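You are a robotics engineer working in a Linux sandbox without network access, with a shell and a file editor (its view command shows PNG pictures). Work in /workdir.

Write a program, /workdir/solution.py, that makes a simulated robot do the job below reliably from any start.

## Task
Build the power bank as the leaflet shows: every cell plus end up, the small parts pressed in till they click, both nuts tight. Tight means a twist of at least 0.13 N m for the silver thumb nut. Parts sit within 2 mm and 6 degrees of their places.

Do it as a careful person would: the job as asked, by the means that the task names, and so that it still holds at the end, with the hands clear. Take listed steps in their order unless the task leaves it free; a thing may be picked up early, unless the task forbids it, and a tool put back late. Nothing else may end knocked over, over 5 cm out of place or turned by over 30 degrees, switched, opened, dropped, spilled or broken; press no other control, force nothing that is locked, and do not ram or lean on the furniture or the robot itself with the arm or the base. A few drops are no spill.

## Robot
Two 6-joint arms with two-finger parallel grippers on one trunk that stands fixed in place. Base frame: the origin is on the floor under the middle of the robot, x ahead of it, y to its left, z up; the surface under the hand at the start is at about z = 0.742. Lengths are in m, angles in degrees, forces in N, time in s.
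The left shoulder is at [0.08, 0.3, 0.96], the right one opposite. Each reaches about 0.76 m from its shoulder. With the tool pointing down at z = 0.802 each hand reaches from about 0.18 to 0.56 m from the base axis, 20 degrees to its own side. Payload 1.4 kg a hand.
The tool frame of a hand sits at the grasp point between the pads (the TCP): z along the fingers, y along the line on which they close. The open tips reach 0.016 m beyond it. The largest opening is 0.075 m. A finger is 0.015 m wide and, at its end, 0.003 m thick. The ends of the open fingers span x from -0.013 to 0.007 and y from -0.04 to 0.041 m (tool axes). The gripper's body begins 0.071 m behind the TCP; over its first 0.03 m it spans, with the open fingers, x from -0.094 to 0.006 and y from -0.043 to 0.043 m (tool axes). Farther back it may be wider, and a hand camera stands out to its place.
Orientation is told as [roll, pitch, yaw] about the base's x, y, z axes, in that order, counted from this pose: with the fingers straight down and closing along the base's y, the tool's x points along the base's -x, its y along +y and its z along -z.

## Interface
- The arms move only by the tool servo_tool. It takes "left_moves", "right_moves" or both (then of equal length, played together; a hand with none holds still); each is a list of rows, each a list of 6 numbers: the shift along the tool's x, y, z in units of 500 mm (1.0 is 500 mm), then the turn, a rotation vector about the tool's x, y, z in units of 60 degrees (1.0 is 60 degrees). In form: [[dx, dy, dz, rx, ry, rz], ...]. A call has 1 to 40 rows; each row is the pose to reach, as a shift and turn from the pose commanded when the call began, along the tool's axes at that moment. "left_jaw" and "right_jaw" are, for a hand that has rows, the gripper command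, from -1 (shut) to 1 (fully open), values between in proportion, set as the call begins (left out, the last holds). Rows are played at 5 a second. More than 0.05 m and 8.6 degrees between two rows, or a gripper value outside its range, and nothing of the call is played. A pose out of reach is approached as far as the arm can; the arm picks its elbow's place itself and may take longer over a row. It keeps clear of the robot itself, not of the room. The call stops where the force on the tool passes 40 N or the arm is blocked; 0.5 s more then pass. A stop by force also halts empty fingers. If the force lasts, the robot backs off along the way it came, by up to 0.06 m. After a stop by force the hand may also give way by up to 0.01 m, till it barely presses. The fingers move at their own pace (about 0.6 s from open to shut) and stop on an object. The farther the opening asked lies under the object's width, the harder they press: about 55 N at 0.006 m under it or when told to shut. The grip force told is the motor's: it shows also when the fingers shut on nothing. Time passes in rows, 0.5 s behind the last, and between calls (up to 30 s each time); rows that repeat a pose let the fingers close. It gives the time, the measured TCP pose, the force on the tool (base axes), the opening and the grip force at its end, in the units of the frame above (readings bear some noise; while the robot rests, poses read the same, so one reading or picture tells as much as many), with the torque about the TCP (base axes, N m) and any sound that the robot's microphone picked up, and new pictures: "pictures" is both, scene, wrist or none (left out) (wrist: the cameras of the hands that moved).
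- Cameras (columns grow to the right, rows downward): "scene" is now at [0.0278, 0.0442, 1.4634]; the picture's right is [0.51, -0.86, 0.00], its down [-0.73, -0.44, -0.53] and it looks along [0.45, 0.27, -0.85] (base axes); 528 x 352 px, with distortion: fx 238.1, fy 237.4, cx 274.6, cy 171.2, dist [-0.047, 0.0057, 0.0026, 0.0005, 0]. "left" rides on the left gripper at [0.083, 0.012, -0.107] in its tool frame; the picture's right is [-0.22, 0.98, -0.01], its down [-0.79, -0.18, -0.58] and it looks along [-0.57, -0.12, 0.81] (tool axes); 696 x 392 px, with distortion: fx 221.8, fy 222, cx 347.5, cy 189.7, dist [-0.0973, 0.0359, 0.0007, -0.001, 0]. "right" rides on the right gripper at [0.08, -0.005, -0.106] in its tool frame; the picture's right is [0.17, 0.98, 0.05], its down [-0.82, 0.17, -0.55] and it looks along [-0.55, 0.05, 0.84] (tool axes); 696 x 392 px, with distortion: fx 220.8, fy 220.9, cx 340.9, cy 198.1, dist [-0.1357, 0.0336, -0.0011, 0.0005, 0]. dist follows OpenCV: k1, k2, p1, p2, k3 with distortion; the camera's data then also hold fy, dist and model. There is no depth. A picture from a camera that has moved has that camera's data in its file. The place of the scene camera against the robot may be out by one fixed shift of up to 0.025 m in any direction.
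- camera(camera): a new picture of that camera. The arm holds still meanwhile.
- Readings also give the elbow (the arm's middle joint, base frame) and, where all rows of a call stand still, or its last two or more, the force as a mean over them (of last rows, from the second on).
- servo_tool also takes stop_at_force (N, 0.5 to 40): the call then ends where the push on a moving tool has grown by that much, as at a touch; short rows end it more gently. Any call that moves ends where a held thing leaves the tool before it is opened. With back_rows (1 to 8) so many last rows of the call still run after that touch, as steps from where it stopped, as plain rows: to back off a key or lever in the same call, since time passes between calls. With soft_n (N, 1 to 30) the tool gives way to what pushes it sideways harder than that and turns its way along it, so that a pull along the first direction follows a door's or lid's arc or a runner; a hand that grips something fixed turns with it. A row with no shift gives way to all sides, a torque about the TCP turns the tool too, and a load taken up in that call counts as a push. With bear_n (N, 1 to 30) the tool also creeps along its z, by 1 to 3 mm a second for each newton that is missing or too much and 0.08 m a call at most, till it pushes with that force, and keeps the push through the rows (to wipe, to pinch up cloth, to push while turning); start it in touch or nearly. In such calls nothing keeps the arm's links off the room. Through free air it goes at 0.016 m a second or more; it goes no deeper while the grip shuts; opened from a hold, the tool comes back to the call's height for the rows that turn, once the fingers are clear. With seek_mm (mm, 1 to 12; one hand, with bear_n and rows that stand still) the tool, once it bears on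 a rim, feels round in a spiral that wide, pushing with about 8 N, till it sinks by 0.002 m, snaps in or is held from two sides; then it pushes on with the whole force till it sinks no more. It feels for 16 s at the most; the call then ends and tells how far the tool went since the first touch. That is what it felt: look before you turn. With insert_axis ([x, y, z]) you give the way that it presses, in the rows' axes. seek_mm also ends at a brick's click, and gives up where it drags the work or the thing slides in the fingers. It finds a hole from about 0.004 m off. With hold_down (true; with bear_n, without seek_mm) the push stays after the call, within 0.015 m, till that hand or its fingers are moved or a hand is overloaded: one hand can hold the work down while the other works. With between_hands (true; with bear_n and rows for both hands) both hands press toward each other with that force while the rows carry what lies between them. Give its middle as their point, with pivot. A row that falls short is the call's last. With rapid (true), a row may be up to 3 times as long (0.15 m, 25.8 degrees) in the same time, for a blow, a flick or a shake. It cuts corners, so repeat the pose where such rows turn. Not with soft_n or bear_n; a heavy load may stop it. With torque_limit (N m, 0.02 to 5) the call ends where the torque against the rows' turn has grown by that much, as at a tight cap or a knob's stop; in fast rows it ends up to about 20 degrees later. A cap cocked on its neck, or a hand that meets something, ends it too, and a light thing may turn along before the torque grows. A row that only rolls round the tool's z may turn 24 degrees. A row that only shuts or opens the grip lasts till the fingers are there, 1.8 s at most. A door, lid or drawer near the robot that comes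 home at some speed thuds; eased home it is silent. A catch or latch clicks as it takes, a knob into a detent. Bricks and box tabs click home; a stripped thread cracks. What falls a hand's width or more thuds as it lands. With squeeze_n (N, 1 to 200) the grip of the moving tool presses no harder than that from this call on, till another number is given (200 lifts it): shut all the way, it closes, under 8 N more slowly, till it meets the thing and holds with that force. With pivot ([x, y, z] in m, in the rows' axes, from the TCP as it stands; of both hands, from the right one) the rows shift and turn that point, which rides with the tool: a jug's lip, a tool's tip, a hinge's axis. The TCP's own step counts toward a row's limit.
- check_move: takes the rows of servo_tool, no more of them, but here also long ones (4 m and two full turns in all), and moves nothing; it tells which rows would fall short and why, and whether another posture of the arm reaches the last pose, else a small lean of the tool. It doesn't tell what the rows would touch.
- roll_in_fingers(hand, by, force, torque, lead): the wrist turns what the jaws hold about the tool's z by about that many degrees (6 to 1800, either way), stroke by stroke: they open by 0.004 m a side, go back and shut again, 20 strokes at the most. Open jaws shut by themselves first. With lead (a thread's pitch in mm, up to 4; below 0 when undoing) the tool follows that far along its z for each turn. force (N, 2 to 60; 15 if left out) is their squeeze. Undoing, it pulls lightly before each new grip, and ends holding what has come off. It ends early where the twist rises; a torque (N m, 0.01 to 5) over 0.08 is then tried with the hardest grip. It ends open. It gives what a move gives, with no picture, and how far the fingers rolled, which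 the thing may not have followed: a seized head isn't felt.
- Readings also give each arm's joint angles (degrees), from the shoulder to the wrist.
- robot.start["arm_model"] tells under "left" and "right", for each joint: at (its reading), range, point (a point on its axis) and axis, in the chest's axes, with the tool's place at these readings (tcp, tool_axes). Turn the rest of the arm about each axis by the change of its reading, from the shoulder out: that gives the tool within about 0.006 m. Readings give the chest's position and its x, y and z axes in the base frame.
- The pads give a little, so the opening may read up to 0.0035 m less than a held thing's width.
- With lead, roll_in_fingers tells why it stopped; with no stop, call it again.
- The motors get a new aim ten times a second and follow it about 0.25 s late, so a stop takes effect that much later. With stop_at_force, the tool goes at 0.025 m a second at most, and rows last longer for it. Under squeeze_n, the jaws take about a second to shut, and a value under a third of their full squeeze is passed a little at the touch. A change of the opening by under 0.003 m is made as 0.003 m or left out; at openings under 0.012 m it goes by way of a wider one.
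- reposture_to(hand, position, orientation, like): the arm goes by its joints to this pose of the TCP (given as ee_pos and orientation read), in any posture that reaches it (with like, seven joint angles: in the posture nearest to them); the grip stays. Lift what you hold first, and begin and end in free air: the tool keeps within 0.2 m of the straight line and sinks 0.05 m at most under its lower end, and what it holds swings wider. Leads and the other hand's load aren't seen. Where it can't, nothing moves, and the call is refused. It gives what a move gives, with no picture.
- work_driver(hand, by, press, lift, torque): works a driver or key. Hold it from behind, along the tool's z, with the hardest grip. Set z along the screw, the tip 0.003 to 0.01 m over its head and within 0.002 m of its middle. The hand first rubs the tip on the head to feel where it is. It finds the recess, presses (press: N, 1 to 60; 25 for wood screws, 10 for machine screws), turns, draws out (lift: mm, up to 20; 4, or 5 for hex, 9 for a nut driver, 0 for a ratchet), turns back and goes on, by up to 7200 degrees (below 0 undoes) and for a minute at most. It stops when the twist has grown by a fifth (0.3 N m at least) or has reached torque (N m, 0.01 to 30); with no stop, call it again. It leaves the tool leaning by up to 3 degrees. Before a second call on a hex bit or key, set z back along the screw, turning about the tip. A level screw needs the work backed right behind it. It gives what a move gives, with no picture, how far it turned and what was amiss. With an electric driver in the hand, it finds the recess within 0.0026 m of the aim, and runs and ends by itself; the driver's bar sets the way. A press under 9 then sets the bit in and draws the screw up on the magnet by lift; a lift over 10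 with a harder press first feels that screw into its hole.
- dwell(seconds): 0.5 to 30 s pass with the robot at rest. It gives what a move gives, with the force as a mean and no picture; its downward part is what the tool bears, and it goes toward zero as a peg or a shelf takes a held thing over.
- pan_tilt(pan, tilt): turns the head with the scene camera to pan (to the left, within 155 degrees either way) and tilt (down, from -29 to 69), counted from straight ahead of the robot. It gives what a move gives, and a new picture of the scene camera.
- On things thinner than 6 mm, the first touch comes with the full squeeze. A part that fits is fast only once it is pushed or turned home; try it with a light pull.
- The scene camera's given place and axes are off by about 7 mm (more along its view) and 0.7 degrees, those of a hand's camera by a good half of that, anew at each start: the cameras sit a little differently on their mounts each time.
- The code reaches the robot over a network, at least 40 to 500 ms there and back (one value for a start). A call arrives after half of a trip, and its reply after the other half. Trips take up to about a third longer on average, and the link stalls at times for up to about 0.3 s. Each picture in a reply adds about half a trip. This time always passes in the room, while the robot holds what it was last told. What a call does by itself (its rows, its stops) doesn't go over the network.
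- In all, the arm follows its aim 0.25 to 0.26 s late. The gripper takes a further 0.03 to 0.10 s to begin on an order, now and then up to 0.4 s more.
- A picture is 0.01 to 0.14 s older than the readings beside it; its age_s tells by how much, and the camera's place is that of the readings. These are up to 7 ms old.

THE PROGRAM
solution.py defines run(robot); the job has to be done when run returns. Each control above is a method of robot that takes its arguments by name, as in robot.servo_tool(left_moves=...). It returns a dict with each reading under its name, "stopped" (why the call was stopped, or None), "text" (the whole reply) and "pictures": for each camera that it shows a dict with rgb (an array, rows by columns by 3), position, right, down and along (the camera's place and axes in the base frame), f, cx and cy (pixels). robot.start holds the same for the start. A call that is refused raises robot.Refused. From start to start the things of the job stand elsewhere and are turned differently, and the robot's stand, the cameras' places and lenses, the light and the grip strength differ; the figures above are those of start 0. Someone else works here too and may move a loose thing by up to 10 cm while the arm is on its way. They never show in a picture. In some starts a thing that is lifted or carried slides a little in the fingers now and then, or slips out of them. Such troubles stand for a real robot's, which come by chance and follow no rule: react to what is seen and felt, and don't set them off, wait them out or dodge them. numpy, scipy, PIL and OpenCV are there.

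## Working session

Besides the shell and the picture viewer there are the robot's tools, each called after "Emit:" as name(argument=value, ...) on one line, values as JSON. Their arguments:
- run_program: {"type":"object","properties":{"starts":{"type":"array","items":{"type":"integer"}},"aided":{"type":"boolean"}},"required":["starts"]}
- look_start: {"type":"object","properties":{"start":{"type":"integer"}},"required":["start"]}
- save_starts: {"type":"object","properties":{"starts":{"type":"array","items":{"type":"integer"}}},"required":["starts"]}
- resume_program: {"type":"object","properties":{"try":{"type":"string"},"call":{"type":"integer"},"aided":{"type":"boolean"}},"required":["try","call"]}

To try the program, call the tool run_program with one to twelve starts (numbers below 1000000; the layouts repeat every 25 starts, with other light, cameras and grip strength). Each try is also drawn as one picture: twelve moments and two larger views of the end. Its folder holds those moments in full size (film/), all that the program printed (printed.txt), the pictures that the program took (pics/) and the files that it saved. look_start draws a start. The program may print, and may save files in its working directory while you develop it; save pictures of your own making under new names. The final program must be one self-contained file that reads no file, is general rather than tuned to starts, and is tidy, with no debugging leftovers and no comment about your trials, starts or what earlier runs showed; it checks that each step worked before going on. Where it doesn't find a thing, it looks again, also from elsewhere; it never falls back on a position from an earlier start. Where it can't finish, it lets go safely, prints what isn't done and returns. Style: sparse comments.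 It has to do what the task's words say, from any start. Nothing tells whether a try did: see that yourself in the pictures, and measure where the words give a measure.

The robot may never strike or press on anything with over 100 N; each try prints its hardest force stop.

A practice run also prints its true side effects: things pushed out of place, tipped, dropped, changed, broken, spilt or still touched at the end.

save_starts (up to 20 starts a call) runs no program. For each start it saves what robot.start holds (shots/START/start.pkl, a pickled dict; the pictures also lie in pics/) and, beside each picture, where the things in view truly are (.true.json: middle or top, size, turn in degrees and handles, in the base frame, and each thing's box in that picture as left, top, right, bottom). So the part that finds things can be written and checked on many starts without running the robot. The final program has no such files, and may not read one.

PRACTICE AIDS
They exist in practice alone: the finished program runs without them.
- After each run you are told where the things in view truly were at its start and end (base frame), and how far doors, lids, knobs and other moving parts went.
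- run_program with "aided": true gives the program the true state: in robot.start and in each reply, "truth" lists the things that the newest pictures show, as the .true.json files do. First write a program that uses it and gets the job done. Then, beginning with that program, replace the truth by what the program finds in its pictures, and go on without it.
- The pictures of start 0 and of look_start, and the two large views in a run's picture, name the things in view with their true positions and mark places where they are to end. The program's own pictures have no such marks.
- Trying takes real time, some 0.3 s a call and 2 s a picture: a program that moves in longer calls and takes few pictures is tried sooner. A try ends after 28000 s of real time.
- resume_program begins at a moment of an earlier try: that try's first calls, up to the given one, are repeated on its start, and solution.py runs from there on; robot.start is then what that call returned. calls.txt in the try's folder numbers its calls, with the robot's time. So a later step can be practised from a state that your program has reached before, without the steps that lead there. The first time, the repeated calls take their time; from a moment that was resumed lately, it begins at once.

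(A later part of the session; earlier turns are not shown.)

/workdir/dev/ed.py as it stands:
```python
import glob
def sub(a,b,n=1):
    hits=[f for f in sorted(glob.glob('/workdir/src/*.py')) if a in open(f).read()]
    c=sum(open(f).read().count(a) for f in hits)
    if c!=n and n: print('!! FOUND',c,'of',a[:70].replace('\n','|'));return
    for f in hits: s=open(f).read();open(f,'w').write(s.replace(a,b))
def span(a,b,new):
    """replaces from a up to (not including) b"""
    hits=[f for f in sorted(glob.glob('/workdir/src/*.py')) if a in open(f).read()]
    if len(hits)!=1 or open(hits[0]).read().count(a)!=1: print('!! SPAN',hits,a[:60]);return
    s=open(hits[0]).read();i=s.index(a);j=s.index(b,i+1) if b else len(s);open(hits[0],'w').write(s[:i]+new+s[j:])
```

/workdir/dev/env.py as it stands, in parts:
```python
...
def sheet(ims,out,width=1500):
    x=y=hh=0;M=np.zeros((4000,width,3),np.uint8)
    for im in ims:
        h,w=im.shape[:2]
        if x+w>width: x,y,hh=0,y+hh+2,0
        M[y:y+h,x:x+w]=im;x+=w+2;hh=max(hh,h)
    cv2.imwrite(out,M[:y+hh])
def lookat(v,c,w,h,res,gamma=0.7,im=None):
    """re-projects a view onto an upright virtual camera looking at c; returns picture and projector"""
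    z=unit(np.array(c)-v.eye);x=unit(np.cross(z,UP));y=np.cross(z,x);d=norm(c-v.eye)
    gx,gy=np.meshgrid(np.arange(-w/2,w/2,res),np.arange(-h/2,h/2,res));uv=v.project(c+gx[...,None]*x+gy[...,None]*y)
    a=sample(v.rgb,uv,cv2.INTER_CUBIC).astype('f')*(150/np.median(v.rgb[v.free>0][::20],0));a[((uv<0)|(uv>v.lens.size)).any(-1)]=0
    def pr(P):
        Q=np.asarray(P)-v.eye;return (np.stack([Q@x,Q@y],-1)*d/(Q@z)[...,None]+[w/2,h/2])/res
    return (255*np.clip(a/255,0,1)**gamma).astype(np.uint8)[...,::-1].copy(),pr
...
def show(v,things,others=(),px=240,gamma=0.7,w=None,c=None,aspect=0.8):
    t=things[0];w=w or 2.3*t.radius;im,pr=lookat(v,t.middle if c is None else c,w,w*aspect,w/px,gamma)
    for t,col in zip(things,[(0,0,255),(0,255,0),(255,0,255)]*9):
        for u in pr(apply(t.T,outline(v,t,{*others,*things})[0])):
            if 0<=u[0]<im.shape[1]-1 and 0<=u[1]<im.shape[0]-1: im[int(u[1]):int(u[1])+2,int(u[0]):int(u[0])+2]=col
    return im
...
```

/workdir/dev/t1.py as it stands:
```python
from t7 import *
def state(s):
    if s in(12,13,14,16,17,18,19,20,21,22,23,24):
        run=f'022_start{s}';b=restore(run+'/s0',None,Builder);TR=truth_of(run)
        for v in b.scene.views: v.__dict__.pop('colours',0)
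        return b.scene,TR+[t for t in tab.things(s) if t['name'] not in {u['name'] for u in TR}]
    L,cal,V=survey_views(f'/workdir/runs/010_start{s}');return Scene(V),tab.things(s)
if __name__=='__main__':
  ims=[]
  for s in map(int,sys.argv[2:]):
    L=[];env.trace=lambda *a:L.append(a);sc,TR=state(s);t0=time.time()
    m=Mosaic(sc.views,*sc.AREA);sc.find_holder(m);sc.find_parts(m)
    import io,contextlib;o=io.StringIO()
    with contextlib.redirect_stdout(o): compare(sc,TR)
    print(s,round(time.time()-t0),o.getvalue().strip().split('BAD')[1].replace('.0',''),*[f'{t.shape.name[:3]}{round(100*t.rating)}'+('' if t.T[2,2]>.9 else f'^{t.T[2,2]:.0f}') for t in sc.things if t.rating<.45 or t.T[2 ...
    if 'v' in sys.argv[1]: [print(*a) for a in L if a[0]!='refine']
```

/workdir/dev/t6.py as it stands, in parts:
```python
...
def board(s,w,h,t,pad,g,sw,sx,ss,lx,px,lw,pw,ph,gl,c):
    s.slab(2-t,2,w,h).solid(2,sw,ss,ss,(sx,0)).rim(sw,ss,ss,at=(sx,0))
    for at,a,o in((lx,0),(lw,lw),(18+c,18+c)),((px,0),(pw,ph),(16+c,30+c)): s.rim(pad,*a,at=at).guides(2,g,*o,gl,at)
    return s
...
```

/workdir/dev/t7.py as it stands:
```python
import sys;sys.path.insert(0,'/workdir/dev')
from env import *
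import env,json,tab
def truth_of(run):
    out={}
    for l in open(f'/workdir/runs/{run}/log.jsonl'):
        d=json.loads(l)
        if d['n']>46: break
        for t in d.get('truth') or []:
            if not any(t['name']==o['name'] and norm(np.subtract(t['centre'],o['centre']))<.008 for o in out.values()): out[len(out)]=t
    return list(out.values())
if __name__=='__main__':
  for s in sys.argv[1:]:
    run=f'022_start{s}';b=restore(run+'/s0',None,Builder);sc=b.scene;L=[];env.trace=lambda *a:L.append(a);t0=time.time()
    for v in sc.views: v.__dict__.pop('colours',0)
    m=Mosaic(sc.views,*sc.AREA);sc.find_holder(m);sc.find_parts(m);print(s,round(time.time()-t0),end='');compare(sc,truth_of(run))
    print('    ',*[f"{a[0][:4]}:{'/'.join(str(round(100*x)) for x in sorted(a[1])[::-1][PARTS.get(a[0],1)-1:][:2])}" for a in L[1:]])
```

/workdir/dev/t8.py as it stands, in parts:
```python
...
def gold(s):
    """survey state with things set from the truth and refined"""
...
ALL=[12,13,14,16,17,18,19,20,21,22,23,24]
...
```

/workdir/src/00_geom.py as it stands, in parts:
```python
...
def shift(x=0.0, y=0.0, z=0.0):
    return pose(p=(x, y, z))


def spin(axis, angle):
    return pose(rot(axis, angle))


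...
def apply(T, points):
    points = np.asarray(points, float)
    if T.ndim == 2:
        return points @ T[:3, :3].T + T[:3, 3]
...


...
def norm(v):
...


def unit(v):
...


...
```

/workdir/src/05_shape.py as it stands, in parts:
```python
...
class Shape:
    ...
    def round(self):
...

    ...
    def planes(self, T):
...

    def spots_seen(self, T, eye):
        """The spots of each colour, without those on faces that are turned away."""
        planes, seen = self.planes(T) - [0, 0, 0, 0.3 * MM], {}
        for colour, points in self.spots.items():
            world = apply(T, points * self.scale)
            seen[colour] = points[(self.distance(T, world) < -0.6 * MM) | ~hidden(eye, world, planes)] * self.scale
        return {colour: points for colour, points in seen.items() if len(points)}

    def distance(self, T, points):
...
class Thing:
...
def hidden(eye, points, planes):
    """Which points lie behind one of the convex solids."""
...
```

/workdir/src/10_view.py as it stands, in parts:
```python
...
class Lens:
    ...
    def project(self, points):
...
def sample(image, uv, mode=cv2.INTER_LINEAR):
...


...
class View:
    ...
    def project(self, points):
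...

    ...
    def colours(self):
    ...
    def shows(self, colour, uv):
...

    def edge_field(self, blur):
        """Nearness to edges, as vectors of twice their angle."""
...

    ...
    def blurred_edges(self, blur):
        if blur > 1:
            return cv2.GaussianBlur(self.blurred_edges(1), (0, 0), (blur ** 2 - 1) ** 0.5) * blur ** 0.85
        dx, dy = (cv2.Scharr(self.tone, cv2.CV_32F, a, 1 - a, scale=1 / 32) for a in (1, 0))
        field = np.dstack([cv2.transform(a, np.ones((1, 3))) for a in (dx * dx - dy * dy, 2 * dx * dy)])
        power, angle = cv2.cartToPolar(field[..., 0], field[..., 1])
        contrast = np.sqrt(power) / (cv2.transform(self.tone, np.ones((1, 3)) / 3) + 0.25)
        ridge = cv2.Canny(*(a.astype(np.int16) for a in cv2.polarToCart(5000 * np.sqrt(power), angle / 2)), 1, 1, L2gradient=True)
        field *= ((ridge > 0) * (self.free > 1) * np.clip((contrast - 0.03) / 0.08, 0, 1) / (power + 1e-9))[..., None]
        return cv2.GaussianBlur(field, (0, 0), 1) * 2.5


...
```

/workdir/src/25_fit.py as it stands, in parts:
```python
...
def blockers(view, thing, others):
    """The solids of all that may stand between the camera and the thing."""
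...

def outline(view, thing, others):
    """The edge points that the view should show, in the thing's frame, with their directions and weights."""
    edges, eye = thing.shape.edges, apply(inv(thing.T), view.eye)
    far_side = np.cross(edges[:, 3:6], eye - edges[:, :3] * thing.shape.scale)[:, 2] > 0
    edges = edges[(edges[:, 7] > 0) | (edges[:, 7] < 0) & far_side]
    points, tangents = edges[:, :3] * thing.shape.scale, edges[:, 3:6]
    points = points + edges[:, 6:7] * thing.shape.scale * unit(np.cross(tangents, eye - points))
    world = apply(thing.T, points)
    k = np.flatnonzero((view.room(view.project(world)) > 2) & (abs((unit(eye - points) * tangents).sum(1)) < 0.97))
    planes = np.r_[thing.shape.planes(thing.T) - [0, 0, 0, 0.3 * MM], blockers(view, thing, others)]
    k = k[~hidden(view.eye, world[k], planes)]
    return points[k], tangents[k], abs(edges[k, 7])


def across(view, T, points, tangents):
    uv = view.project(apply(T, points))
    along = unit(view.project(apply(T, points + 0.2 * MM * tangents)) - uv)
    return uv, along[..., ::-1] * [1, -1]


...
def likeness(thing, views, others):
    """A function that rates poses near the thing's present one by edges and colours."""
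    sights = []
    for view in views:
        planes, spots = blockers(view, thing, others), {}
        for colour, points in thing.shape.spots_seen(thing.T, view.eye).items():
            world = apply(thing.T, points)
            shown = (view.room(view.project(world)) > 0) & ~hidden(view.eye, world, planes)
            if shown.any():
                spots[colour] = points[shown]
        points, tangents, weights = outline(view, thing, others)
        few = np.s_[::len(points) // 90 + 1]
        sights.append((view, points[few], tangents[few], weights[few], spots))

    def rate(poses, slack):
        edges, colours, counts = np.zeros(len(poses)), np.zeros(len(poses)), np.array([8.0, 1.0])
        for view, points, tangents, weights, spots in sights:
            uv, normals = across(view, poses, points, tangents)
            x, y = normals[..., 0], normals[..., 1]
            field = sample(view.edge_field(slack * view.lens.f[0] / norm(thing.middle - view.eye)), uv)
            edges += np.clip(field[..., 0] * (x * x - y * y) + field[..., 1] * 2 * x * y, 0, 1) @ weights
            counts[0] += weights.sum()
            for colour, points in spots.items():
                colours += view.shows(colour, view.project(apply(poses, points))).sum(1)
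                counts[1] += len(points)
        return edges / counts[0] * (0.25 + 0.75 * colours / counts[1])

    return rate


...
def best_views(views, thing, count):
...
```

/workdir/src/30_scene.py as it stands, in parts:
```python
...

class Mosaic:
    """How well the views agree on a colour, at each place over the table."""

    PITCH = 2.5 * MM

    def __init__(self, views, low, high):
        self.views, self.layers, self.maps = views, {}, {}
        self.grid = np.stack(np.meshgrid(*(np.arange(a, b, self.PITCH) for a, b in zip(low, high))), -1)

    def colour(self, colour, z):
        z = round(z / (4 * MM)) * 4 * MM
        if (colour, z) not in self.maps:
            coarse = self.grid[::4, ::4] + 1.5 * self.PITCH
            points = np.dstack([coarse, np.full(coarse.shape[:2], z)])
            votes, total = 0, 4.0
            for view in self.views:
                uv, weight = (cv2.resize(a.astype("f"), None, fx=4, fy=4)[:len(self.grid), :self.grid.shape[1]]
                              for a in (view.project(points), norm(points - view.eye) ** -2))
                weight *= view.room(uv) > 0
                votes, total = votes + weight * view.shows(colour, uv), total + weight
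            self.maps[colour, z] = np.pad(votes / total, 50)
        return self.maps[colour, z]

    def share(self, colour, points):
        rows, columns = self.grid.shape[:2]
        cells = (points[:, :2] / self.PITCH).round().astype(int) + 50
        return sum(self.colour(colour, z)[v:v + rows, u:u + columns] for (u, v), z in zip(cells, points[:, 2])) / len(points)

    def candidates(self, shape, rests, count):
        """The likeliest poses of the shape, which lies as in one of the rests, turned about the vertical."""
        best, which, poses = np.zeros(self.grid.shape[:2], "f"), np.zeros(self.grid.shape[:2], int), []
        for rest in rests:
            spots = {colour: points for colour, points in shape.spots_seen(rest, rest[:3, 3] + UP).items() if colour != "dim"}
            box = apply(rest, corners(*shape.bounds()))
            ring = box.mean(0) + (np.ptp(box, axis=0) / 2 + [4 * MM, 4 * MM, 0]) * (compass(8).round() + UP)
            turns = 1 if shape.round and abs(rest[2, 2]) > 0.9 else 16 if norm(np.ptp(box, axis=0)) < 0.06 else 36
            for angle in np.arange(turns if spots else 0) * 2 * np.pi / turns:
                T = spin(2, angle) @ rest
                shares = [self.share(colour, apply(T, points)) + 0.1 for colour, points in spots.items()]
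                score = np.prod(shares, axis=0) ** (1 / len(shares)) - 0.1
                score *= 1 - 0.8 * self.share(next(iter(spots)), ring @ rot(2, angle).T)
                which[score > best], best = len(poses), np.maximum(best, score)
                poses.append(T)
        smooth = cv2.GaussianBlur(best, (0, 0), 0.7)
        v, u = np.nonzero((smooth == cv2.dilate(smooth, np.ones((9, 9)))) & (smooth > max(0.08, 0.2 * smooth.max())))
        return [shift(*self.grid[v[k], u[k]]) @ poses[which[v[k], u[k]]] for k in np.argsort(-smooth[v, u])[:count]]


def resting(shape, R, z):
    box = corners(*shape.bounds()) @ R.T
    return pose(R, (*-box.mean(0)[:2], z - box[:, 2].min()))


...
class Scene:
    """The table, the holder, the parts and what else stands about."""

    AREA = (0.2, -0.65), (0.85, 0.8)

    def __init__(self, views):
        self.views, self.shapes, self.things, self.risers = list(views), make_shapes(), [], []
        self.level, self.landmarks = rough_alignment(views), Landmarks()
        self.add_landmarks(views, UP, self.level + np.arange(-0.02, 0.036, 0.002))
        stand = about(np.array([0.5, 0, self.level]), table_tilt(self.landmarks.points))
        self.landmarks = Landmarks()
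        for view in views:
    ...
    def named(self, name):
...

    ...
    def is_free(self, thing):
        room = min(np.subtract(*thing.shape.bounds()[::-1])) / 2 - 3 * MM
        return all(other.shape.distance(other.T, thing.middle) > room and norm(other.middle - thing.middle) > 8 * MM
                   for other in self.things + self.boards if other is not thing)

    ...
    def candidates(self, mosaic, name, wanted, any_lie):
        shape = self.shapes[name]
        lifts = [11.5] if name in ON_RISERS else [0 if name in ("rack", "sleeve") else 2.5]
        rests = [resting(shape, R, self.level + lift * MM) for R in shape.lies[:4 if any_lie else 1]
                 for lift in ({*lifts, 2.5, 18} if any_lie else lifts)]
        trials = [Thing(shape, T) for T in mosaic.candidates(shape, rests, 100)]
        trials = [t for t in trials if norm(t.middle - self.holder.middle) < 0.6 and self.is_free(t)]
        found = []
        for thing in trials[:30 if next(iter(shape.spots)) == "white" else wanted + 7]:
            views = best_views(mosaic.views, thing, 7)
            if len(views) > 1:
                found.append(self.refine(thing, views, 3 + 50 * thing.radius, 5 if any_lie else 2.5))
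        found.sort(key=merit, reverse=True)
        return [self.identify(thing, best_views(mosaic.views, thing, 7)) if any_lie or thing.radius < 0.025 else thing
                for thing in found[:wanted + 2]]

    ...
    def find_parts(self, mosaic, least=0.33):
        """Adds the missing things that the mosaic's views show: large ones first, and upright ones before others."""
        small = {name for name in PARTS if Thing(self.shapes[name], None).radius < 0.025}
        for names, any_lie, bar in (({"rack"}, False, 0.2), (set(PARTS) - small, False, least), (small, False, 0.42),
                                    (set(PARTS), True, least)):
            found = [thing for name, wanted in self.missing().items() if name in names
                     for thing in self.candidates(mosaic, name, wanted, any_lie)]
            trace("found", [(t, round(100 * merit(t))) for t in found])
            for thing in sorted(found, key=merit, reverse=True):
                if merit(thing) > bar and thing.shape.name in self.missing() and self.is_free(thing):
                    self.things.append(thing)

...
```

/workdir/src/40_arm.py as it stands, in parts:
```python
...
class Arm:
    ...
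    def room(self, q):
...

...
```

View /workdir/v/a.png

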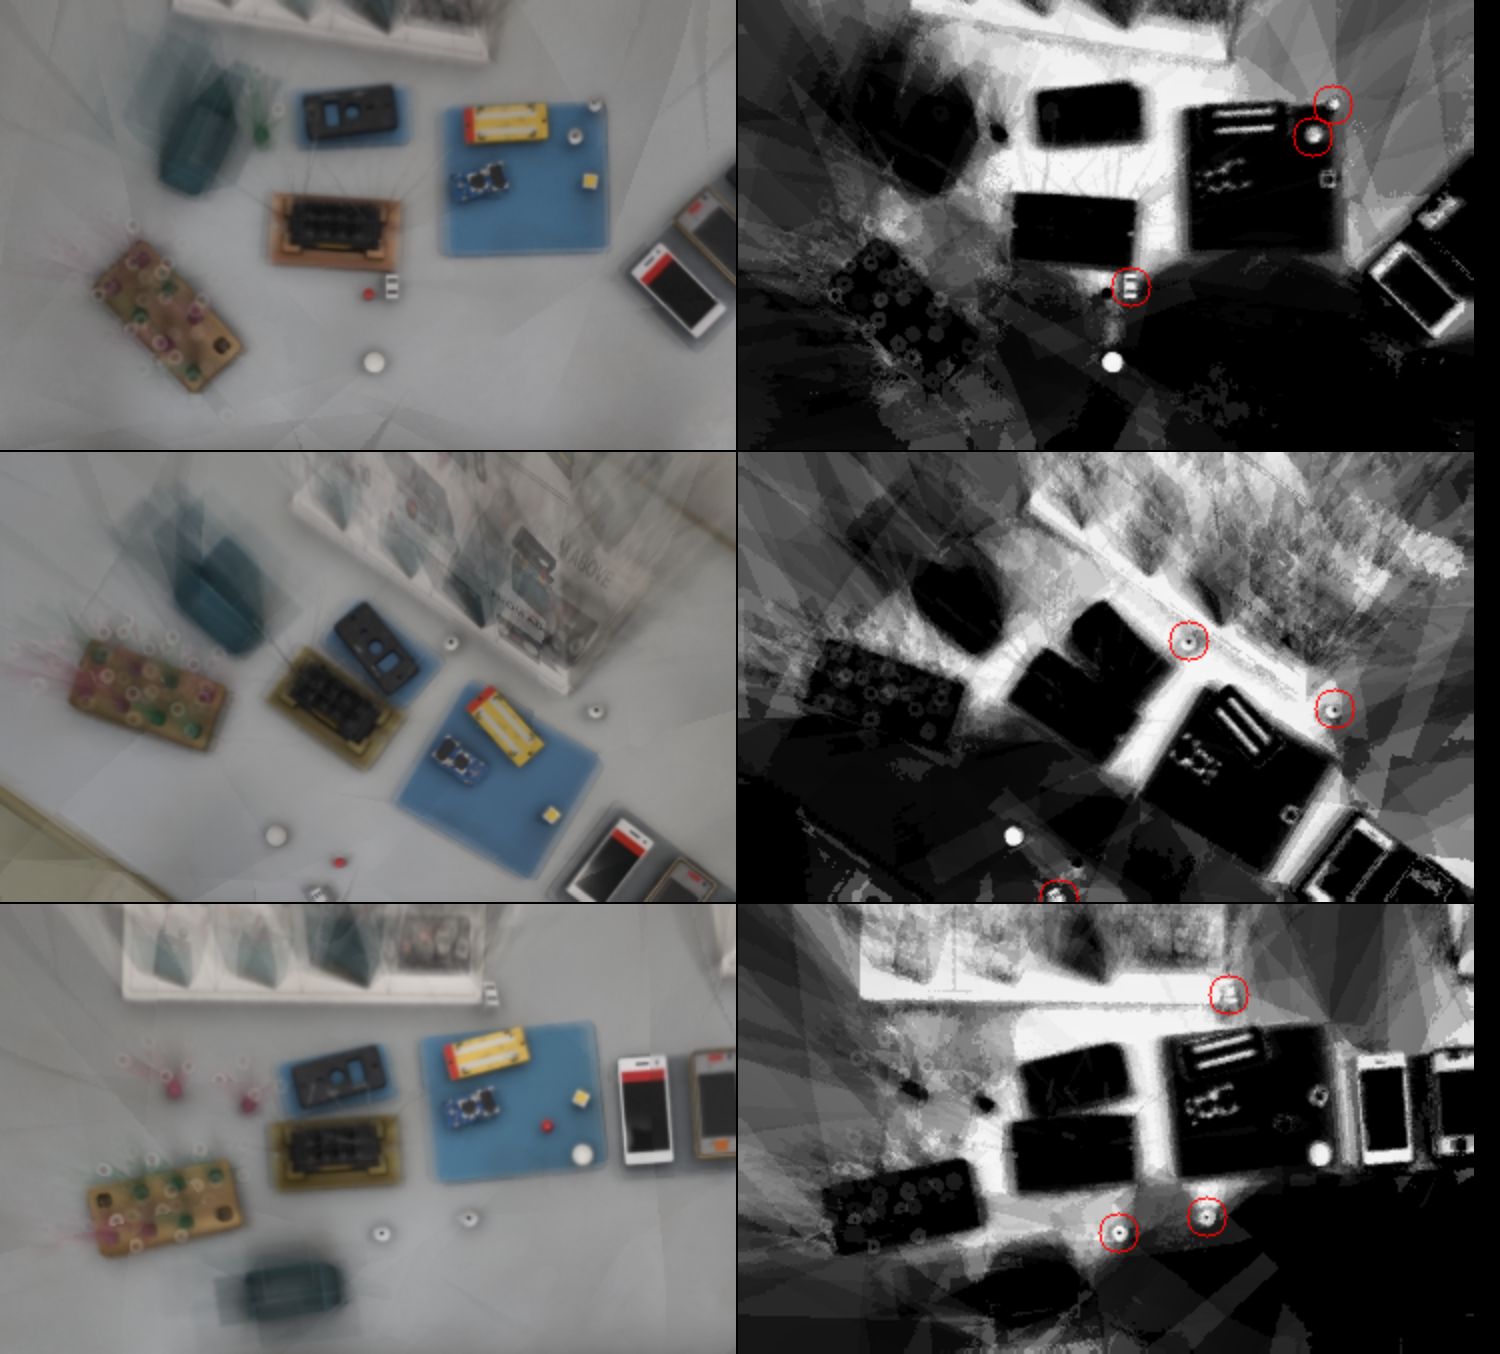

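```bash
cd /workdir && cat > /tmp/e.py <<'E'
import sys;sys.path.insert(0,'/workdir/dev')
from ed import *
span('def outline(view, thing, others):','def across(','''def outline(view, thing, others):
    """The edge points that the view should show, in the thing's frame, with their directions and weights."""
    points, tangents, weights = thing.shape.edges_seen(thing.T, view.eye)
    world = apply(thing.T, points)
    k = (view.room(view.project(world)) > 2) & ~hidden(view.eye, world, blockers(view, thing, others))
    return points[k], tangents[k], weights[k]


''')
sub('''    def spots_seen(self, T, eye):''','''    def edges_seen(self, T, eye):
        local = apply(inv(T), eye)
        far_side = np.cross(self.edges[:, 3:6], local - self.edges[:, :3] * self.scale)[:, 2] > 0
        edges = self.edges[(self.edges[:, 7] > 0) | (self.edges[:, 7] < 0) & far_side]
        points, tangents = edges[:, :3] * self.scale, edges[:, 3:6]
        points = points + edges[:, 6:7] * self.scale * unit(np.cross(tangents, local - points))
        k = abs((unit(local - points) * tangents).sum(1)) < 0.97
        k &= ~hidden(eye, apply(T, points), self.planes(T) - [0, 0, 0, 0.3 * MM])
        return points[k], tangents[k], abs(edges[k, 7])

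    def spots_seen(self, T, eye):''')
span('class Mosaic:','def resting(','''class Mosaic:
    """How well the views agree on colours and edges, at each place over the table."""

    PITCH, BORDER = 2.5 * MM, 50

    def __init__(self, views, low, high):
        self.views, self.maps = views, {}
        self.grid = np.stack(np.meshgrid(*(np.arange(a, b, self.PITCH) for a, b in zip(low, high))), -1)

    def blend(self, z, values, power):
        coarse = self.grid[::4, ::4] + 1.5 * self.PITCH
        points, votes, total = np.dstack([coarse, np.full(coarse.shape[:2], z)]), 0, 4.0
        for view in self.views:
            uv, weight = (cv2.resize(a.astype("f"), None, fx=4, fy=4)[:len(self.grid), :self.grid.shape[1]]
                          for a in (view.project(points), norm(points - view.eye) ** -power))
            weight = np.atleast_3d(weight * (view.room(uv) > 0))
            votes, total = votes + weight * np.atleast_3d(values(view, uv)), total + weight
        return votes / total

    def layer(self, cue, z):
        z = round(z / (4 * MM)) * 4 * MM
        if (cue, z) not in self.maps:
            if cue in COLOURS:
                layer = self.blend(z, lambda view, uv: view.shows(cue, uv), 2)[..., 0]
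            else:
                tone = np.log(self.blend(z, lambda view, uv: sample(view.rgb, uv) / view.calibration.white.astype("f"), 4) + 0.2)
                slope = cv2.Scharr(tone, -1, 1, 0, scale=1 / 32) + 1j * cv2.Scharr(tone, -1, 0, 1, scale=1 / 32)
                layer = (slope ** 2).sum(2) / ((abs(slope) ** 2).sum(2) + 0.002)
            self.maps[cue, z] = np.pad(layer, self.BORDER)
        return self.maps[cue, z]

    def share(self, cue, points, weights=None):
        rows, columns = self.grid.shape[:2]
        cells = (points[:, :2] / self.PITCH).round().astype(int) + self.BORDER
        parts = (self.layer(cue, z)[v:v + rows, u:u + columns] for (u, v), z in zip(cells, points[:, 2]))
        return sum(parts if weights is None else map(np.multiply, parts, weights.tolist())).real / len(points)

    def candidates(self, shape, rests, count):
        """The likeliest poses of the shape, which lies as in one of the rests, turned about the vertical."""
        best, which, poses = np.zeros(self.grid.shape[:2], "f"), np.zeros(self.grid.shape[:2], int), []
        for rest in rests:
            spots = {colour: points for colour, points in shape.spots_seen(rest, rest[:3, 3] + UP).items() if colour != "dim"}
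            edges, tangents, weights = shape.edges_seen(rest, rest[:3, 3] + 0.2 * UP)
            few = np.s_[::len(edges) // 40 + 1]
            turns = 1 if shape.round and abs(rest[2, 2]) > 0.9 else 24 if Thing(shape, rest).radius < 0.03 else 60
            for angle in np.arange(turns if spots else 0) * 2 * np.pi / turns:
                T = spin(2, angle) @ rest
                shares = [self.share(colour, apply(T, points)) + 0.1 for colour, points in spots.items()]
                score = np.prod(shares, axis=0) ** (1 / len(shares)) - 0.1
                normals = tangents[few] @ T[:3, :3].T @ [1j, 1, 0]
                score *= 0.1 + np.maximum(self.share("edges", apply(T, edges[few]), normals ** 2 * weights[few] / weights.mean()), 0)
                which[score > best], best = len(poses), np.maximum(best, score)
                poses.append(T)
        v, u = np.nonzero((best == cv2.dilate(best, np.ones((9, 9)))) & (best > max(0.02, 0.2 * best.max())))
        self.scores = np.sort(best[v, u])[::-1]  # dev
        return [shift(*self.grid[v[k], u[k]]) @ poses[which[v[k], u[k]]] for k in np.argsort(-best[v, u])[:count]]


''')
E
python /tmp/e.py; cat > dev/t10.py <<'E'
from t8 import *
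for s in map(int,sys.argv[1:]):
    sc=gold(s).scene;m=Mosaic(sc.views,*sc.AREA);out=[];t0=time.time()
    for n in('nut','port block','charge board','lamp chip','dome','button','top plate','sleeve','green cell'):
        sh=sc.shapes[n];C=m.candidates(sh,[resting(sh,np.eye(3),sc.level+(11.5 if n in ON_RISERS else 2)*MM)],100)
        k=[i for i,T in enumerate(C) if all(b.shape.distance(b.T,T[:3,3])>-.015 for b in sc.boards)];C=[C[i] for i in k];S=m.scores[k]
        hit=[next((i for i,T in enumerate(C) if norm((Thing(sh,T).middle-t.middle)[:2])<.006),-1) for t in sc.named(n)]
        out.append(n[:3]+':'+','.join(f'{i}' for i in hit)+'('+'/'.join(str(round(100*x)) for x in S[PARTS[n]-1:PARTS[n]+1])+')')
    print(s,round(time.time()-t0),*out)
E
(python dev/t10.py 12 13 14 16 17 18 & python dev/t10.py 19 20 21 22 23 24; wait)
```

```text
12 3 nut:0,6(68/55) por:0(65/42) cha:0(27/24) lam:0(68/39) dom:(100/75) but:(93/29) top:0(65/41) sle:0(57/26) gre:1,0,3,2(45)
13 2 nut:2,0(68/58) por:2(50/49) cha:0(39/23) lam:0(86/45) dom:(98/63) but:(69/37) top:0(83/48) sle:0(65/27) gre:3,2,0,1(66/28)
14 2 nut:2,1(62/58) por:0(60/47) cha:0(33/17) lam:0(85/44) dom:(101/60) but:(75/42) top:0(77/49) sle:0(61/24) gre:2,0,3,1(68/18)
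16 2 nut:1,3(59/51) por:0(70/39) cha:0(32/18) lam:0(79/47) dom:(90/58) but:(78/40) top:0(76/43) sle:0(65/21) gre:1,3,2,0(57/29)
17 3 nut:2,0(65/62) por:0(48/45) cha:0(37/17) lam:0(76/30) dom:(97/53) but:(35/26) top:0(73/44) sle:0(62/38) gre:5,0,1,2(29/25)
18 2 nut:6,0(66/46) por:0(65/46) cha:0(31/16) lam:0(59/43) dom:(100/76) but:(91/30) top:0(78/38) sle:0(60/17) gre:0,2,3,1(47/25)
19 3 nut:1,3(56/54) por:0(62/53) cha:0(26/17) lam:0(78/40) dom:(101/55) but:(85/34) top:0(69/39) sle:0(45/15) gre:3,2,1,0(46/21)
20 2 nut:3,1(63/48) por:0(69/46) cha:0(34/21) lam:0(83/44) dom:0(96/53) but:(78/30) top:0(74/39) sle:0(62/23) gre:2,0,3,1(57/22)
21 3 nut:1,3(52/44) por:0(61/45) cha:0(35/19) lam:0(89/45) dom:(103/44) but:(92/32) top:0(76/52) sle:0(69/26) gre:0,1,3,2(46/23)
22 2 nut:0,1(74/64) por:0(70/48) cha:0(39/25) lam:0(73/48) dom:(100/65) but:(94/48) top:0(78/43) sle:0(69/36) gre:0,2,3,1(65/19)
23 2 nut:0,12(65/62) por:0(61/49) cha:0(36/21) lam:0(67/50) dom:0(98/56) but:(86/32) top:0(73/47) sle:0(79/30) gre:0,3,1,2(37/29)
24 2 nut:0,4(69/54) por:0(56/45) cha:0(37/20) lam:0(80/46) dom:(102/72) but:(85/41) top:0(82/45) sle:0(75/30) gre:0,1,2,3(32/19)
```

```bash
cd /workdir && cat > /tmp/e.py <<'E'
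import sys;sys.path.insert(0,'/workdir/dev')
from ed import *
sub('trials[:30 if next(iter(shape.spots)) == "white" else wanted + 7]','trials[:15 if name == "nut" else wanted + 4]')
sub('sights.append((view, points[few], tangents[few], weights[few], spots))','sights.append((view, points[few], tangents[few], weights[few] ** 2, spots))')
sub('''        return all(other.shape.distance(other.T, thing.middle) > room and norm(other.middle - thing.middle) > 8 * MM
                   for other in self.things + self.boards if other is not thing)''','''        return (all(board.shape.distance(board.T, thing.middle) > -0.02 for board in self.boards)
                and all(other.shape.distance(other.T, thing.middle) > room and norm(other.middle - thing.middle) > 8 * MM
                        for other in self.things if other is not thing))''')
E
python /tmp/e.py; (python dev/t1.py q 12 13 14 16 17 18 0 1 2 3 4 5 > /tmp/a & python dev/t1.py q 19 20 21 22 23 24 6 7 8 9 10 11 > /tmp/b; wait); cat /tmp/a /tmp/b
```

```text
12 46  [('nut', [-40, 23, -1])] missing [] sle45 cha35 nut37^0 [-0.1 -0.1]
13 38  [] missing [] rac40 pin42 gre41 pin41 cha37 [-0.1  0. ]
14 40  [] missing [] cha35 nut43 nut40 [-0.3  0.2]
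16 45  [] missing [] rac36 pin44 gre41 cha41 nut40 nut37^-1 [-0.2  0.1]
17 46  [('port block', [283, 271, 10])] missing ['button'] pin45 cha41 por45^0 [0.2 0. ]
18 45  [] missing [] rac44 pin40 cha36 por45 nut38 [-0.1 -0.1]
0 45  [('port block', [-5, 218, 5])] missing [] cha41 nut43 por41^-1 [-0.1 -0.1]
1 35  [] missing [] cha39 [0. 0.]
2 35  [] missing [] rac43 [-0.  -0.1]
3 49  [('pink cell', [117, 52, 30])] missing ['pink cell', 'button'] cha36 nut43 [-0.   0.2]
4 38  [] missing [] cha43 nut44 lam44 [-0.1 -0. ]
5 37  [] missing [] rac44 cha36 nut44 [0.  0.2]
19 53  [('charge board', [1004, 1001, 1000]), ('nut', [-20, 108, 0])] missing ['charge board'] gre44 pin44 sle42 por42 nut37 [-0.1  0. ]
20 41  [('green cell', [1, 4, 1]), ('sleeve', [-0, 4, 0])] missing [] gre43 cha39 nut41 [-0.1 -0. ]
21 41  [('charge board', [1003, 1006, 1002])] missing ['charge board'] [ 0. -0.]
22 38  [] missing [] cha43 [0.  0.1]
23 44  [] missing [] cha38 nut40 [-0. -0.]
24 39  [] missing [] cha40 [ 0.  -0.2]
6 49  [] missing ['nut'] rac44 con39 cha38 nut42 lam45^-1 [-0.2 -0.1]
7 36  [] missing [] cha36 nut44 nut43 [0. 0.]
8 35  [] missing [] rac42 cha38 [-0.1  0.1]
9 42  [] missing [] rac39 cha37 nut43 but38 [-0.1 -0.2]
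10 36  [] missing [] cha33 nut42 [-0.1 -0. ]
11 47  [] missing [] cha39 nut39 [ 0. -0.]
```

```bash
cd /workdir && cat > dev/t11.py <<'E'
from t8 import *
R={};ims=[]
for s in ALL:
    sc=gold(s).scene
    for t in sc.things:
        if t.shape.name not in sys.argv[1:]: continue
        V=best_views(sc.views,t,7);sh=t.shape;E=sh.edges.copy();ids={x:i for i,x in enumerate(dict.fromkeys(sh.tags))}
        for k,x in parts(t,V,sc.things).items(): R.setdefault((sh.name,k),[]).append([x])
        sh.edges[:,7]=np.sign(E[:,7])*[ids[x]+1 for x in sh.tags]
        for v in V:
            P,Tn,W=outline(v,t,sc.things);uv,n=across(v,t.T,P,Tn);f=sample(v.edge_field(0),uv);e=np.clip(f[:,0]*(n[:,0]**2-n[:,1]**2)+2*f[:,1]*n[:,0]*n[:,1],0,1)
            for x,i in ids.items(): R.setdefault((sh.name,x if abs(E[sh.tags.index(x),7])!=.4 else 'guide'),[]).append(e[W==i+1])
        sh.edges=E
        if s in(12,16,19,21,22): ims+=[show(V[0],[t],sc.things,298)] if t.radius>.025 else [lookat(v,t.middle,.04,.034,.04/148)[0] for v in V[:2]]
for k,e in R.items():
    e=np.concatenate(e)
    if len(e): print(k[0][:4],*[x if isinstance(x,str) else f'{x:g}' for x in(k[1] if isinstance(k[1],tuple) else [k[1]])],'|',len(e),round(float(e.mean()),2))
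sheet(sorted(ims,key=len),'/workdir/v/a.png')
E
rm -f v/a.png; python dev/t11.py 'charge board' nut 'port block'
```

```text
char edge | 12 0.39
char black | 12 0.99
char blue | 12 0.77
char white | 12 0.9
char rim 2.6 69.8 35.8 0 0 | 2308 0.41
char rim 1.3 69.8 35.8 0 0 | 2880 0.43
char rim 5.7 6.2 6.2 -26 0 | 1335 0.39
char rim 3 18 18 -2 0 | 3669 0.39
char guide | 13626 0.27
char rim 3 16.3 30.2 24 0 | 4549 0.5
port edge | 12 0.54
port white | 12 0.99
port dim | 12 0.8
port rim 14.8 16 29.8 0 0 | 4758 0.54
port rim 0 16 29.8 0 0 | 2370 0.57
port line -8 -14.9 0 -8 -14.9 14.8 0 | 513 0.3
port line -8 14.9 0 -8 14.9 14.8 0 | 535 0.31
port line 8 -14.9 0 8 -14.9 14.8 0 | 570 0.3
port line 8 14.9 0 8 14.9 14.8 0 | 608 0.26
port rim 15.2 12.6 5.6 0 -7.1 | 1804 0.6
port rim 15.2 12.6 5.6 0 7.1 | 1822 0.59
nut edge | 24 0.53
nut white | 24 0.9
nut dim | 24 0.96
nut rim 12.5 19.8 19.8 0 0 | 6566 0.6
nut rim 3 19.8 19.8 0 0 | 3776 0.52
nut line 0 0 3 0 0 12.5 9.9 | 1942 0.41
nut rim 0 12 12 0 0 | 541 0.65
nut line 0 0 0 0 0 3 6 | 24 0.28
nut rim 13 4.7 4.7 0 0 | 1288 0.41
nut rim 0 4.7 4.7 0 0 | 56 0.47
```

View /workdir/v/a.png

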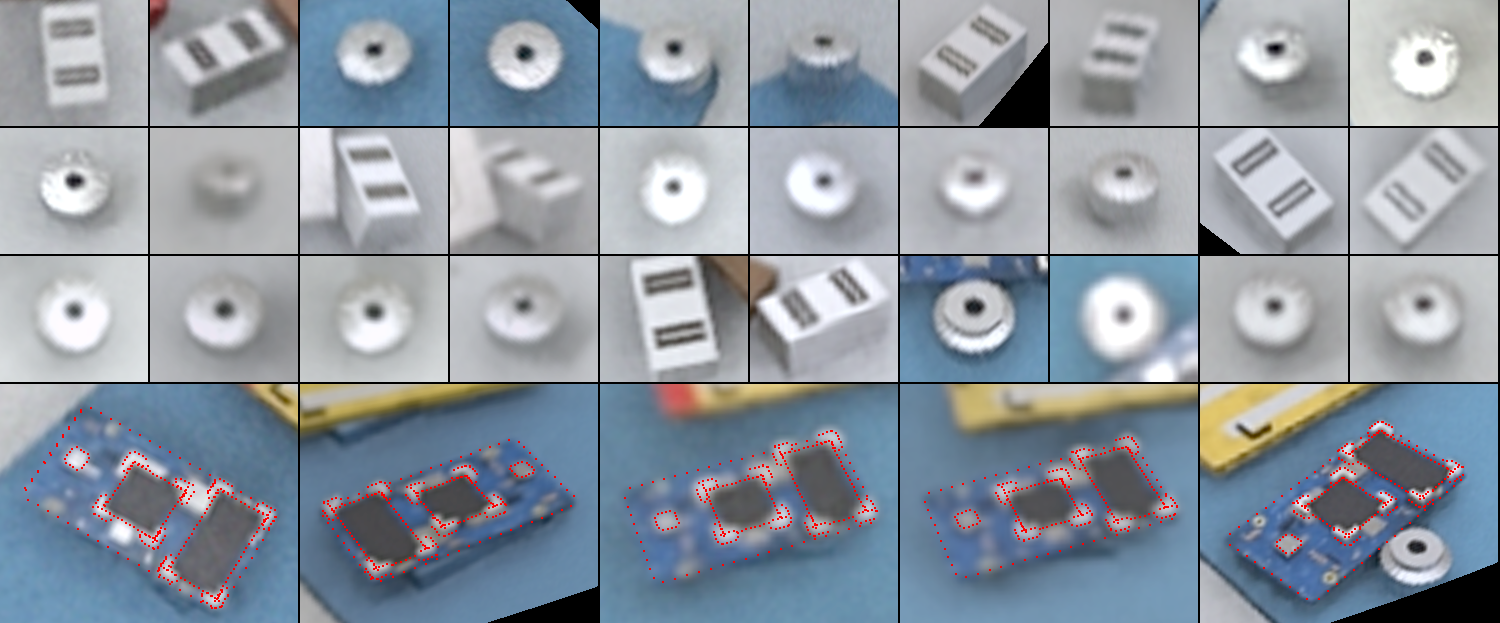

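```bash
cd /workdir && cat > dev/t12.py <<'E'
from t8 import *
for s in ALL:
    b=gold(s);sc=b.scene;o=[]
    for a in b.arms:
        V=[v for v in sc.views if v.calibration is a.calibration];C=[]
        for v in V:
            dx,dy=(cv2.Scharr(v.tone,cv2.CV_32F,k,1-k,scale=1/32) for k in(1,0));c=np.hypot((dx*dx-dy*dy).sum(2),(2*dx*dy).sum(2))**.5/(v.tone.mean(2)+.25);C.append(c[v.free>3])
        e=[parts(t,best_views(V,t,3),sc.things)['edge'] for t in sc.things if t.shape.name in('charge board','top plate','holder','lamp chip')]
        o+=[np.round(1000*np.percentile(np.concatenate(C),[25,50,99])),np.round(100*np.array(e))]
    print(s,*o)
E
python dev/t12.py
```

```text
12 [  9.  15. 464.] [75. 67. 33. 41.] [ 10.  16. 496.] [76. 66. 36. 71.]
13 [  4.   8. 381.] [59. 62. 36. 48.] [ 10.  17. 503.] [73. 71. 43. 68.]
14 [  8.  14. 392.] [60. 61. 38. 48.] [  4.   8. 439.] [71. 58. 39. 82.]
16 [  4.   7. 432.] [67. 68. 42. 47.] [  6.  11. 575.] [68. 62. 45. 70.]
17 [  7.  12. 462.] [73. 59. 41. 49.] [  7.  12. 480.] [71. 68. 44. 68.]
18 [  7.  12. 437.] [73. 67. 44. 59.] [ 11.  18. 365.] [59. 47. 32. 71.]
19 [  8.  13. 424.] [64. 63. 34. 52.] [  7.  13. 482.] [68. 59. 33. 67.]
20 [  5.   9. 547.] [74. 70. 44. 42.] [  6.  10. 476.] [63. 61. 39. 74.]
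21 [  4.   8. 406.] [73. 64. 35. 47.] [  4.   8. 468.] [74. 61. 36. 78.]
22 [  6.  11. 544.] [75. 69. 43. 53.] [  6.  11. 428.] [60. 61. 51. 70.]
23 [  4.   7. 529.] [70. 71. 38. 40.] [  6.  10. 461.] [76. 60. 41. 68.]
24 [  8.  13. 589.] [76. 70. 33. 49.] [  4.   8. 522.] [74. 70. 41. 75.]
```

```bash
cd /workdir && cat > /tmp/e.py <<'E'
import sys;sys.path.insert(0,'/workdir/dev')
from ed import *
sub('''        field *= ((ridge > 0) * (self.free > 1) * np.clip((contrast - 0.03) / 0.08, 0, 1) / (power + 1e-9))[..., None]''',
'''        plain = np.clip((contrast - 0.01 - 1.5 * np.median(contrast[::4, ::4])) / 0.06, 0, 1)
        field *= ((ridge > 0) * (self.free > 1) * plain / (power + 1e-9))[..., None]''')
span('        edges, colours, counts = np.zeros','    return rate','''        edges, total, colours = np.zeros(len(poses)), 8.0, collections.defaultdict(list)
        for view, points, tangents, weights, spots in sights:
            uv, normals = across(view, poses, points, tangents)
            x, y = normals[..., 0], normals[..., 1]
            field = sample(view.edge_field(slack * view.lens.f[0] / norm(thing.middle - view.eye)), uv)
            edges += np.clip(field[..., 0] * (x * x - y * y) + field[..., 1] * 2 * x * y, 0, 1) @ weights
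            total += weights.sum()
            for colour, points in spots.items():
                colours[colour].append(view.shows(colour, view.project(apply(poses, points))))
        shares = [np.hstack(shown).mean(1) for shown in colours.values()]
        return edges / total * (0.2 + 0.8 * np.mean(shares or [0], axis=0))

''')
sub('(set(PARTS) - small, False, least), (small, False, 0.42)','(set(PARTS) - small, False, 0.27), (small, False, 0.33)')
E
python /tmp/e.py; sed -i "s/if 'v' in sys.argv\[1\]: .*/if 'v' in sys.argv[1]: [print('    ',*[f'{str(n)[:2]}{r}' for n,r in a[-1]]) for a in L[-99:] if a[0]=='found' and not any('cell' in str(n) or 'rack' in str(n) for n,r in a[1])]/" dev/t1.py; (python dev/t1.py v 12 16 17 0 3 22 > /tmp/a & python dev/t1.py v 19 21 6 9 18 14 > /tmp/b; wait); cat /tmp/a /tmp/b
```

```text
12 43  [('nut', [-40, 23, -1])] missing [] sle44 cha36 nut39^0 [-0.1 -0.1]
     la47 la24 la30 po54 po35 po41 bu59 bu26 bu27 nu59 nu35 nu32 nu34 do78 do34 do32
     nu32 nu35 nu31
16 39  [] missing [] rac36 gre43 cha41 nut44 nut37 [-0.2  0.1]
     la55 la38 la36 po47 po31 po33 bu60 bu25 bu27 nu44 nu37 nu28 nu27 do72 do28 do29
    
17 40  [('port block', [241, 193, 8])] missing ['button'] cha41 por47^-1 [0.2 0. ]
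     la59 la25 po39 po37 po42 bu15 bu14 nu53 nu49 nu26 nu25 do69 do31 do29
     bu15 bu14 bu11
0 40  [] missing [] cha42 por41 [-0.1 -0.1]
     la69 la22 la26 po41 po34 po35 bu67 bu17 bu14 nu48 nu45 nu33 nu30 do81 do26 do26
    
3 44  [] missing ['button'] cha37 nut43 pin39^0 [-0.   0.2]
     la68 la21 po63 po27 po26 bu22 bu23 nu52 nu43 nu37 nu34 do81 do27 do23
22 39  [] missing [] cha44 nut44 [-0.   0.1]
     la59 la43 la32 po62 po34 po36 bu69 bu24 bu25 nu51 nu44 nu33 nu24 do80 do35 do30
    
19 40  [] missing [] sle42 cha31 nut41 por41 [-0.1  0. ]
     la61 la36 la26 po41 po36 po27 bu65 bu25 bu25 nu50 nu41 nu34 nu27 do82 do42 do35
    
21 36  [] missing [] cha31 [ 0. -0.]
     la57 po54 po38 po23 bu71 nu53 nu52 nu30 nu16 do78 do26 do27
    
6 43  [] missing ['nut'] rac44 con44 cha39 lam38^-1 [-0.1  0. ]
     la34 la20 la22 po50 po27 po23 bu61 bu14 bu9 nu46 nu31 nu29 nu20 do77 do28 do25
     nu30 nu30 nu21
9 38  [] missing [] rac39 cha38 but39 [-0.1 -0.2]
     la65 la18 po55 po30 po27 bu39 bu27 bu21 nu55 nu45 nu33 nu31 do49 do32 do24
    
18 39  [] missing [] rac44 pin41 cha36 por42 nut42 [-0.1 -0.1]
     la63 la27 la20 po42 po27 po27 bu63 nu55 nu42 nu26 nu23 do73 do34 do33
    
14 35  [] missing [] cha36 nut44 [-0.3  0.2]
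     la70 po50 po36 po42 bu56 bu25 bu24 nu44 nu46 nu31 nu30 do82 do31 do25
    
```

```bash
cd /workdir && cat > dev/t10.py <<'E'
from t1 import *
ims=[]
for s in map(int,sys.argv[1:]):
    env.trace=lambda *a:0;sc,TR=state(s)
    m=Mosaic(sc.views,*sc.AREA);z=sc.level+.013
    a=(np.clip(m.blend(z,lambda v,uv:sample(v.rgb,uv)/v.calibration.white.astype('f'),4)*150,0,255)).astype(np.uint8)[...,::-1].copy()
    ims+=[cv2.resize(np.ascontiguousarray(a.transpose(1,0,2)[::-1,::-1]),None,fx=1.29,fy=1.29)]
sheet(ims,'/workdir/v/a.png')
E
rm -f v/a.png; python dev/t10.py 17 3 6 9
```

```text
(no output)
```

View /workdir/v/a.png

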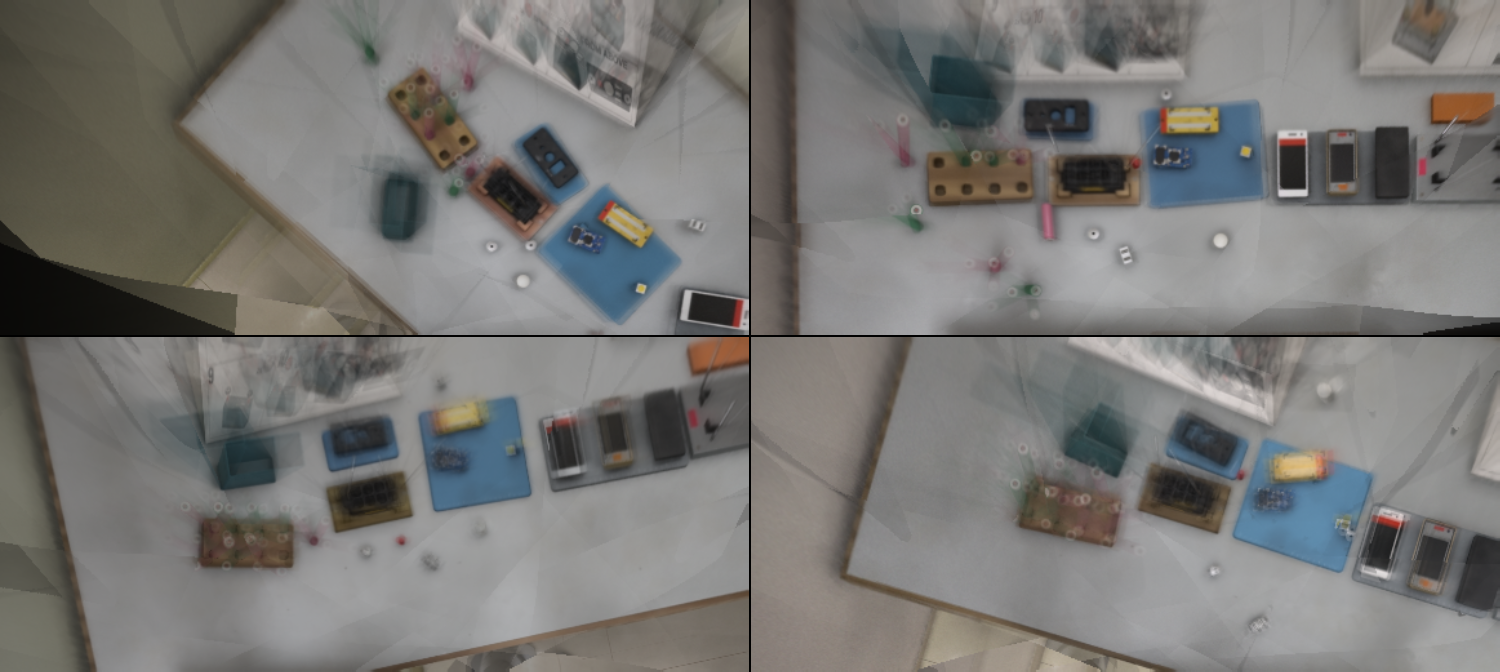

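```bash
cd /workdir && cat > /tmp/e.py <<'E'
import sys;sys.path.insert(0,'/workdir/dev')
from ed import *
sub('AREA = (0.2, -0.65), (0.85, 0.8)','AREA = (0.1, -0.7), (0.85, 0.85)')
sub('''lifts = [11.5] if name in ON_RISERS else [0 if name in ("rack", "sleeve") else 2.5]''','''lifts = [11.5] if name in ON_RISERS else [0] if name in ("rack", "sleeve") else [1, 5]''')
sub('{*lifts, 2.5, 18}','{*lifts, 1, 5, 18}')
sub('''        trials = [t for t in trials if norm''','''        for t, x in zip(trials, mosaic.scores): t.score = x  # dev
        trials = [t for t in trials if norm''')
E
python /tmp/e.py; cat > dev/t10.py <<'E'
from t8 import *
ims=[]
for s in map(int,sys.argv[1:]):
    sc=gold(s).scene;m=Mosaic(sc.views,*sc.AREA);true=sc.things;sc.things=[t for t in true if t.shape.name not in('nut','port block')];sc.identify=lambda t,v:t
    for n in('nut','port block'):
        PARTS[n];C=sc.candidates(m,n,4,False)[:6 if n=='nut' else 4]
        for t in C:
            ok=any(norm(u.middle-t.middle)<.005 for u in true if u.shape.name==n);V=best_views(sc.views,t,7);p=parts(t,V,sc.things)
            im=show(V[0],[t],sc.things,147,w=.06);ims.append(im)
            cv2.putText(im,' '.join(str(round(100*x)) for x in(t.rating,t.score,p['edge'],p.get('white',0),p.get('dim',0))),(1,11),0,.42,(0,140,0) if ok else (0,0,255),1)
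sheet(ims,'/workdir/v/a.png')
E
rm -f v/a.png; python dev/t10.py 12 14 16 17 19 18
```

```text
(no output)
```

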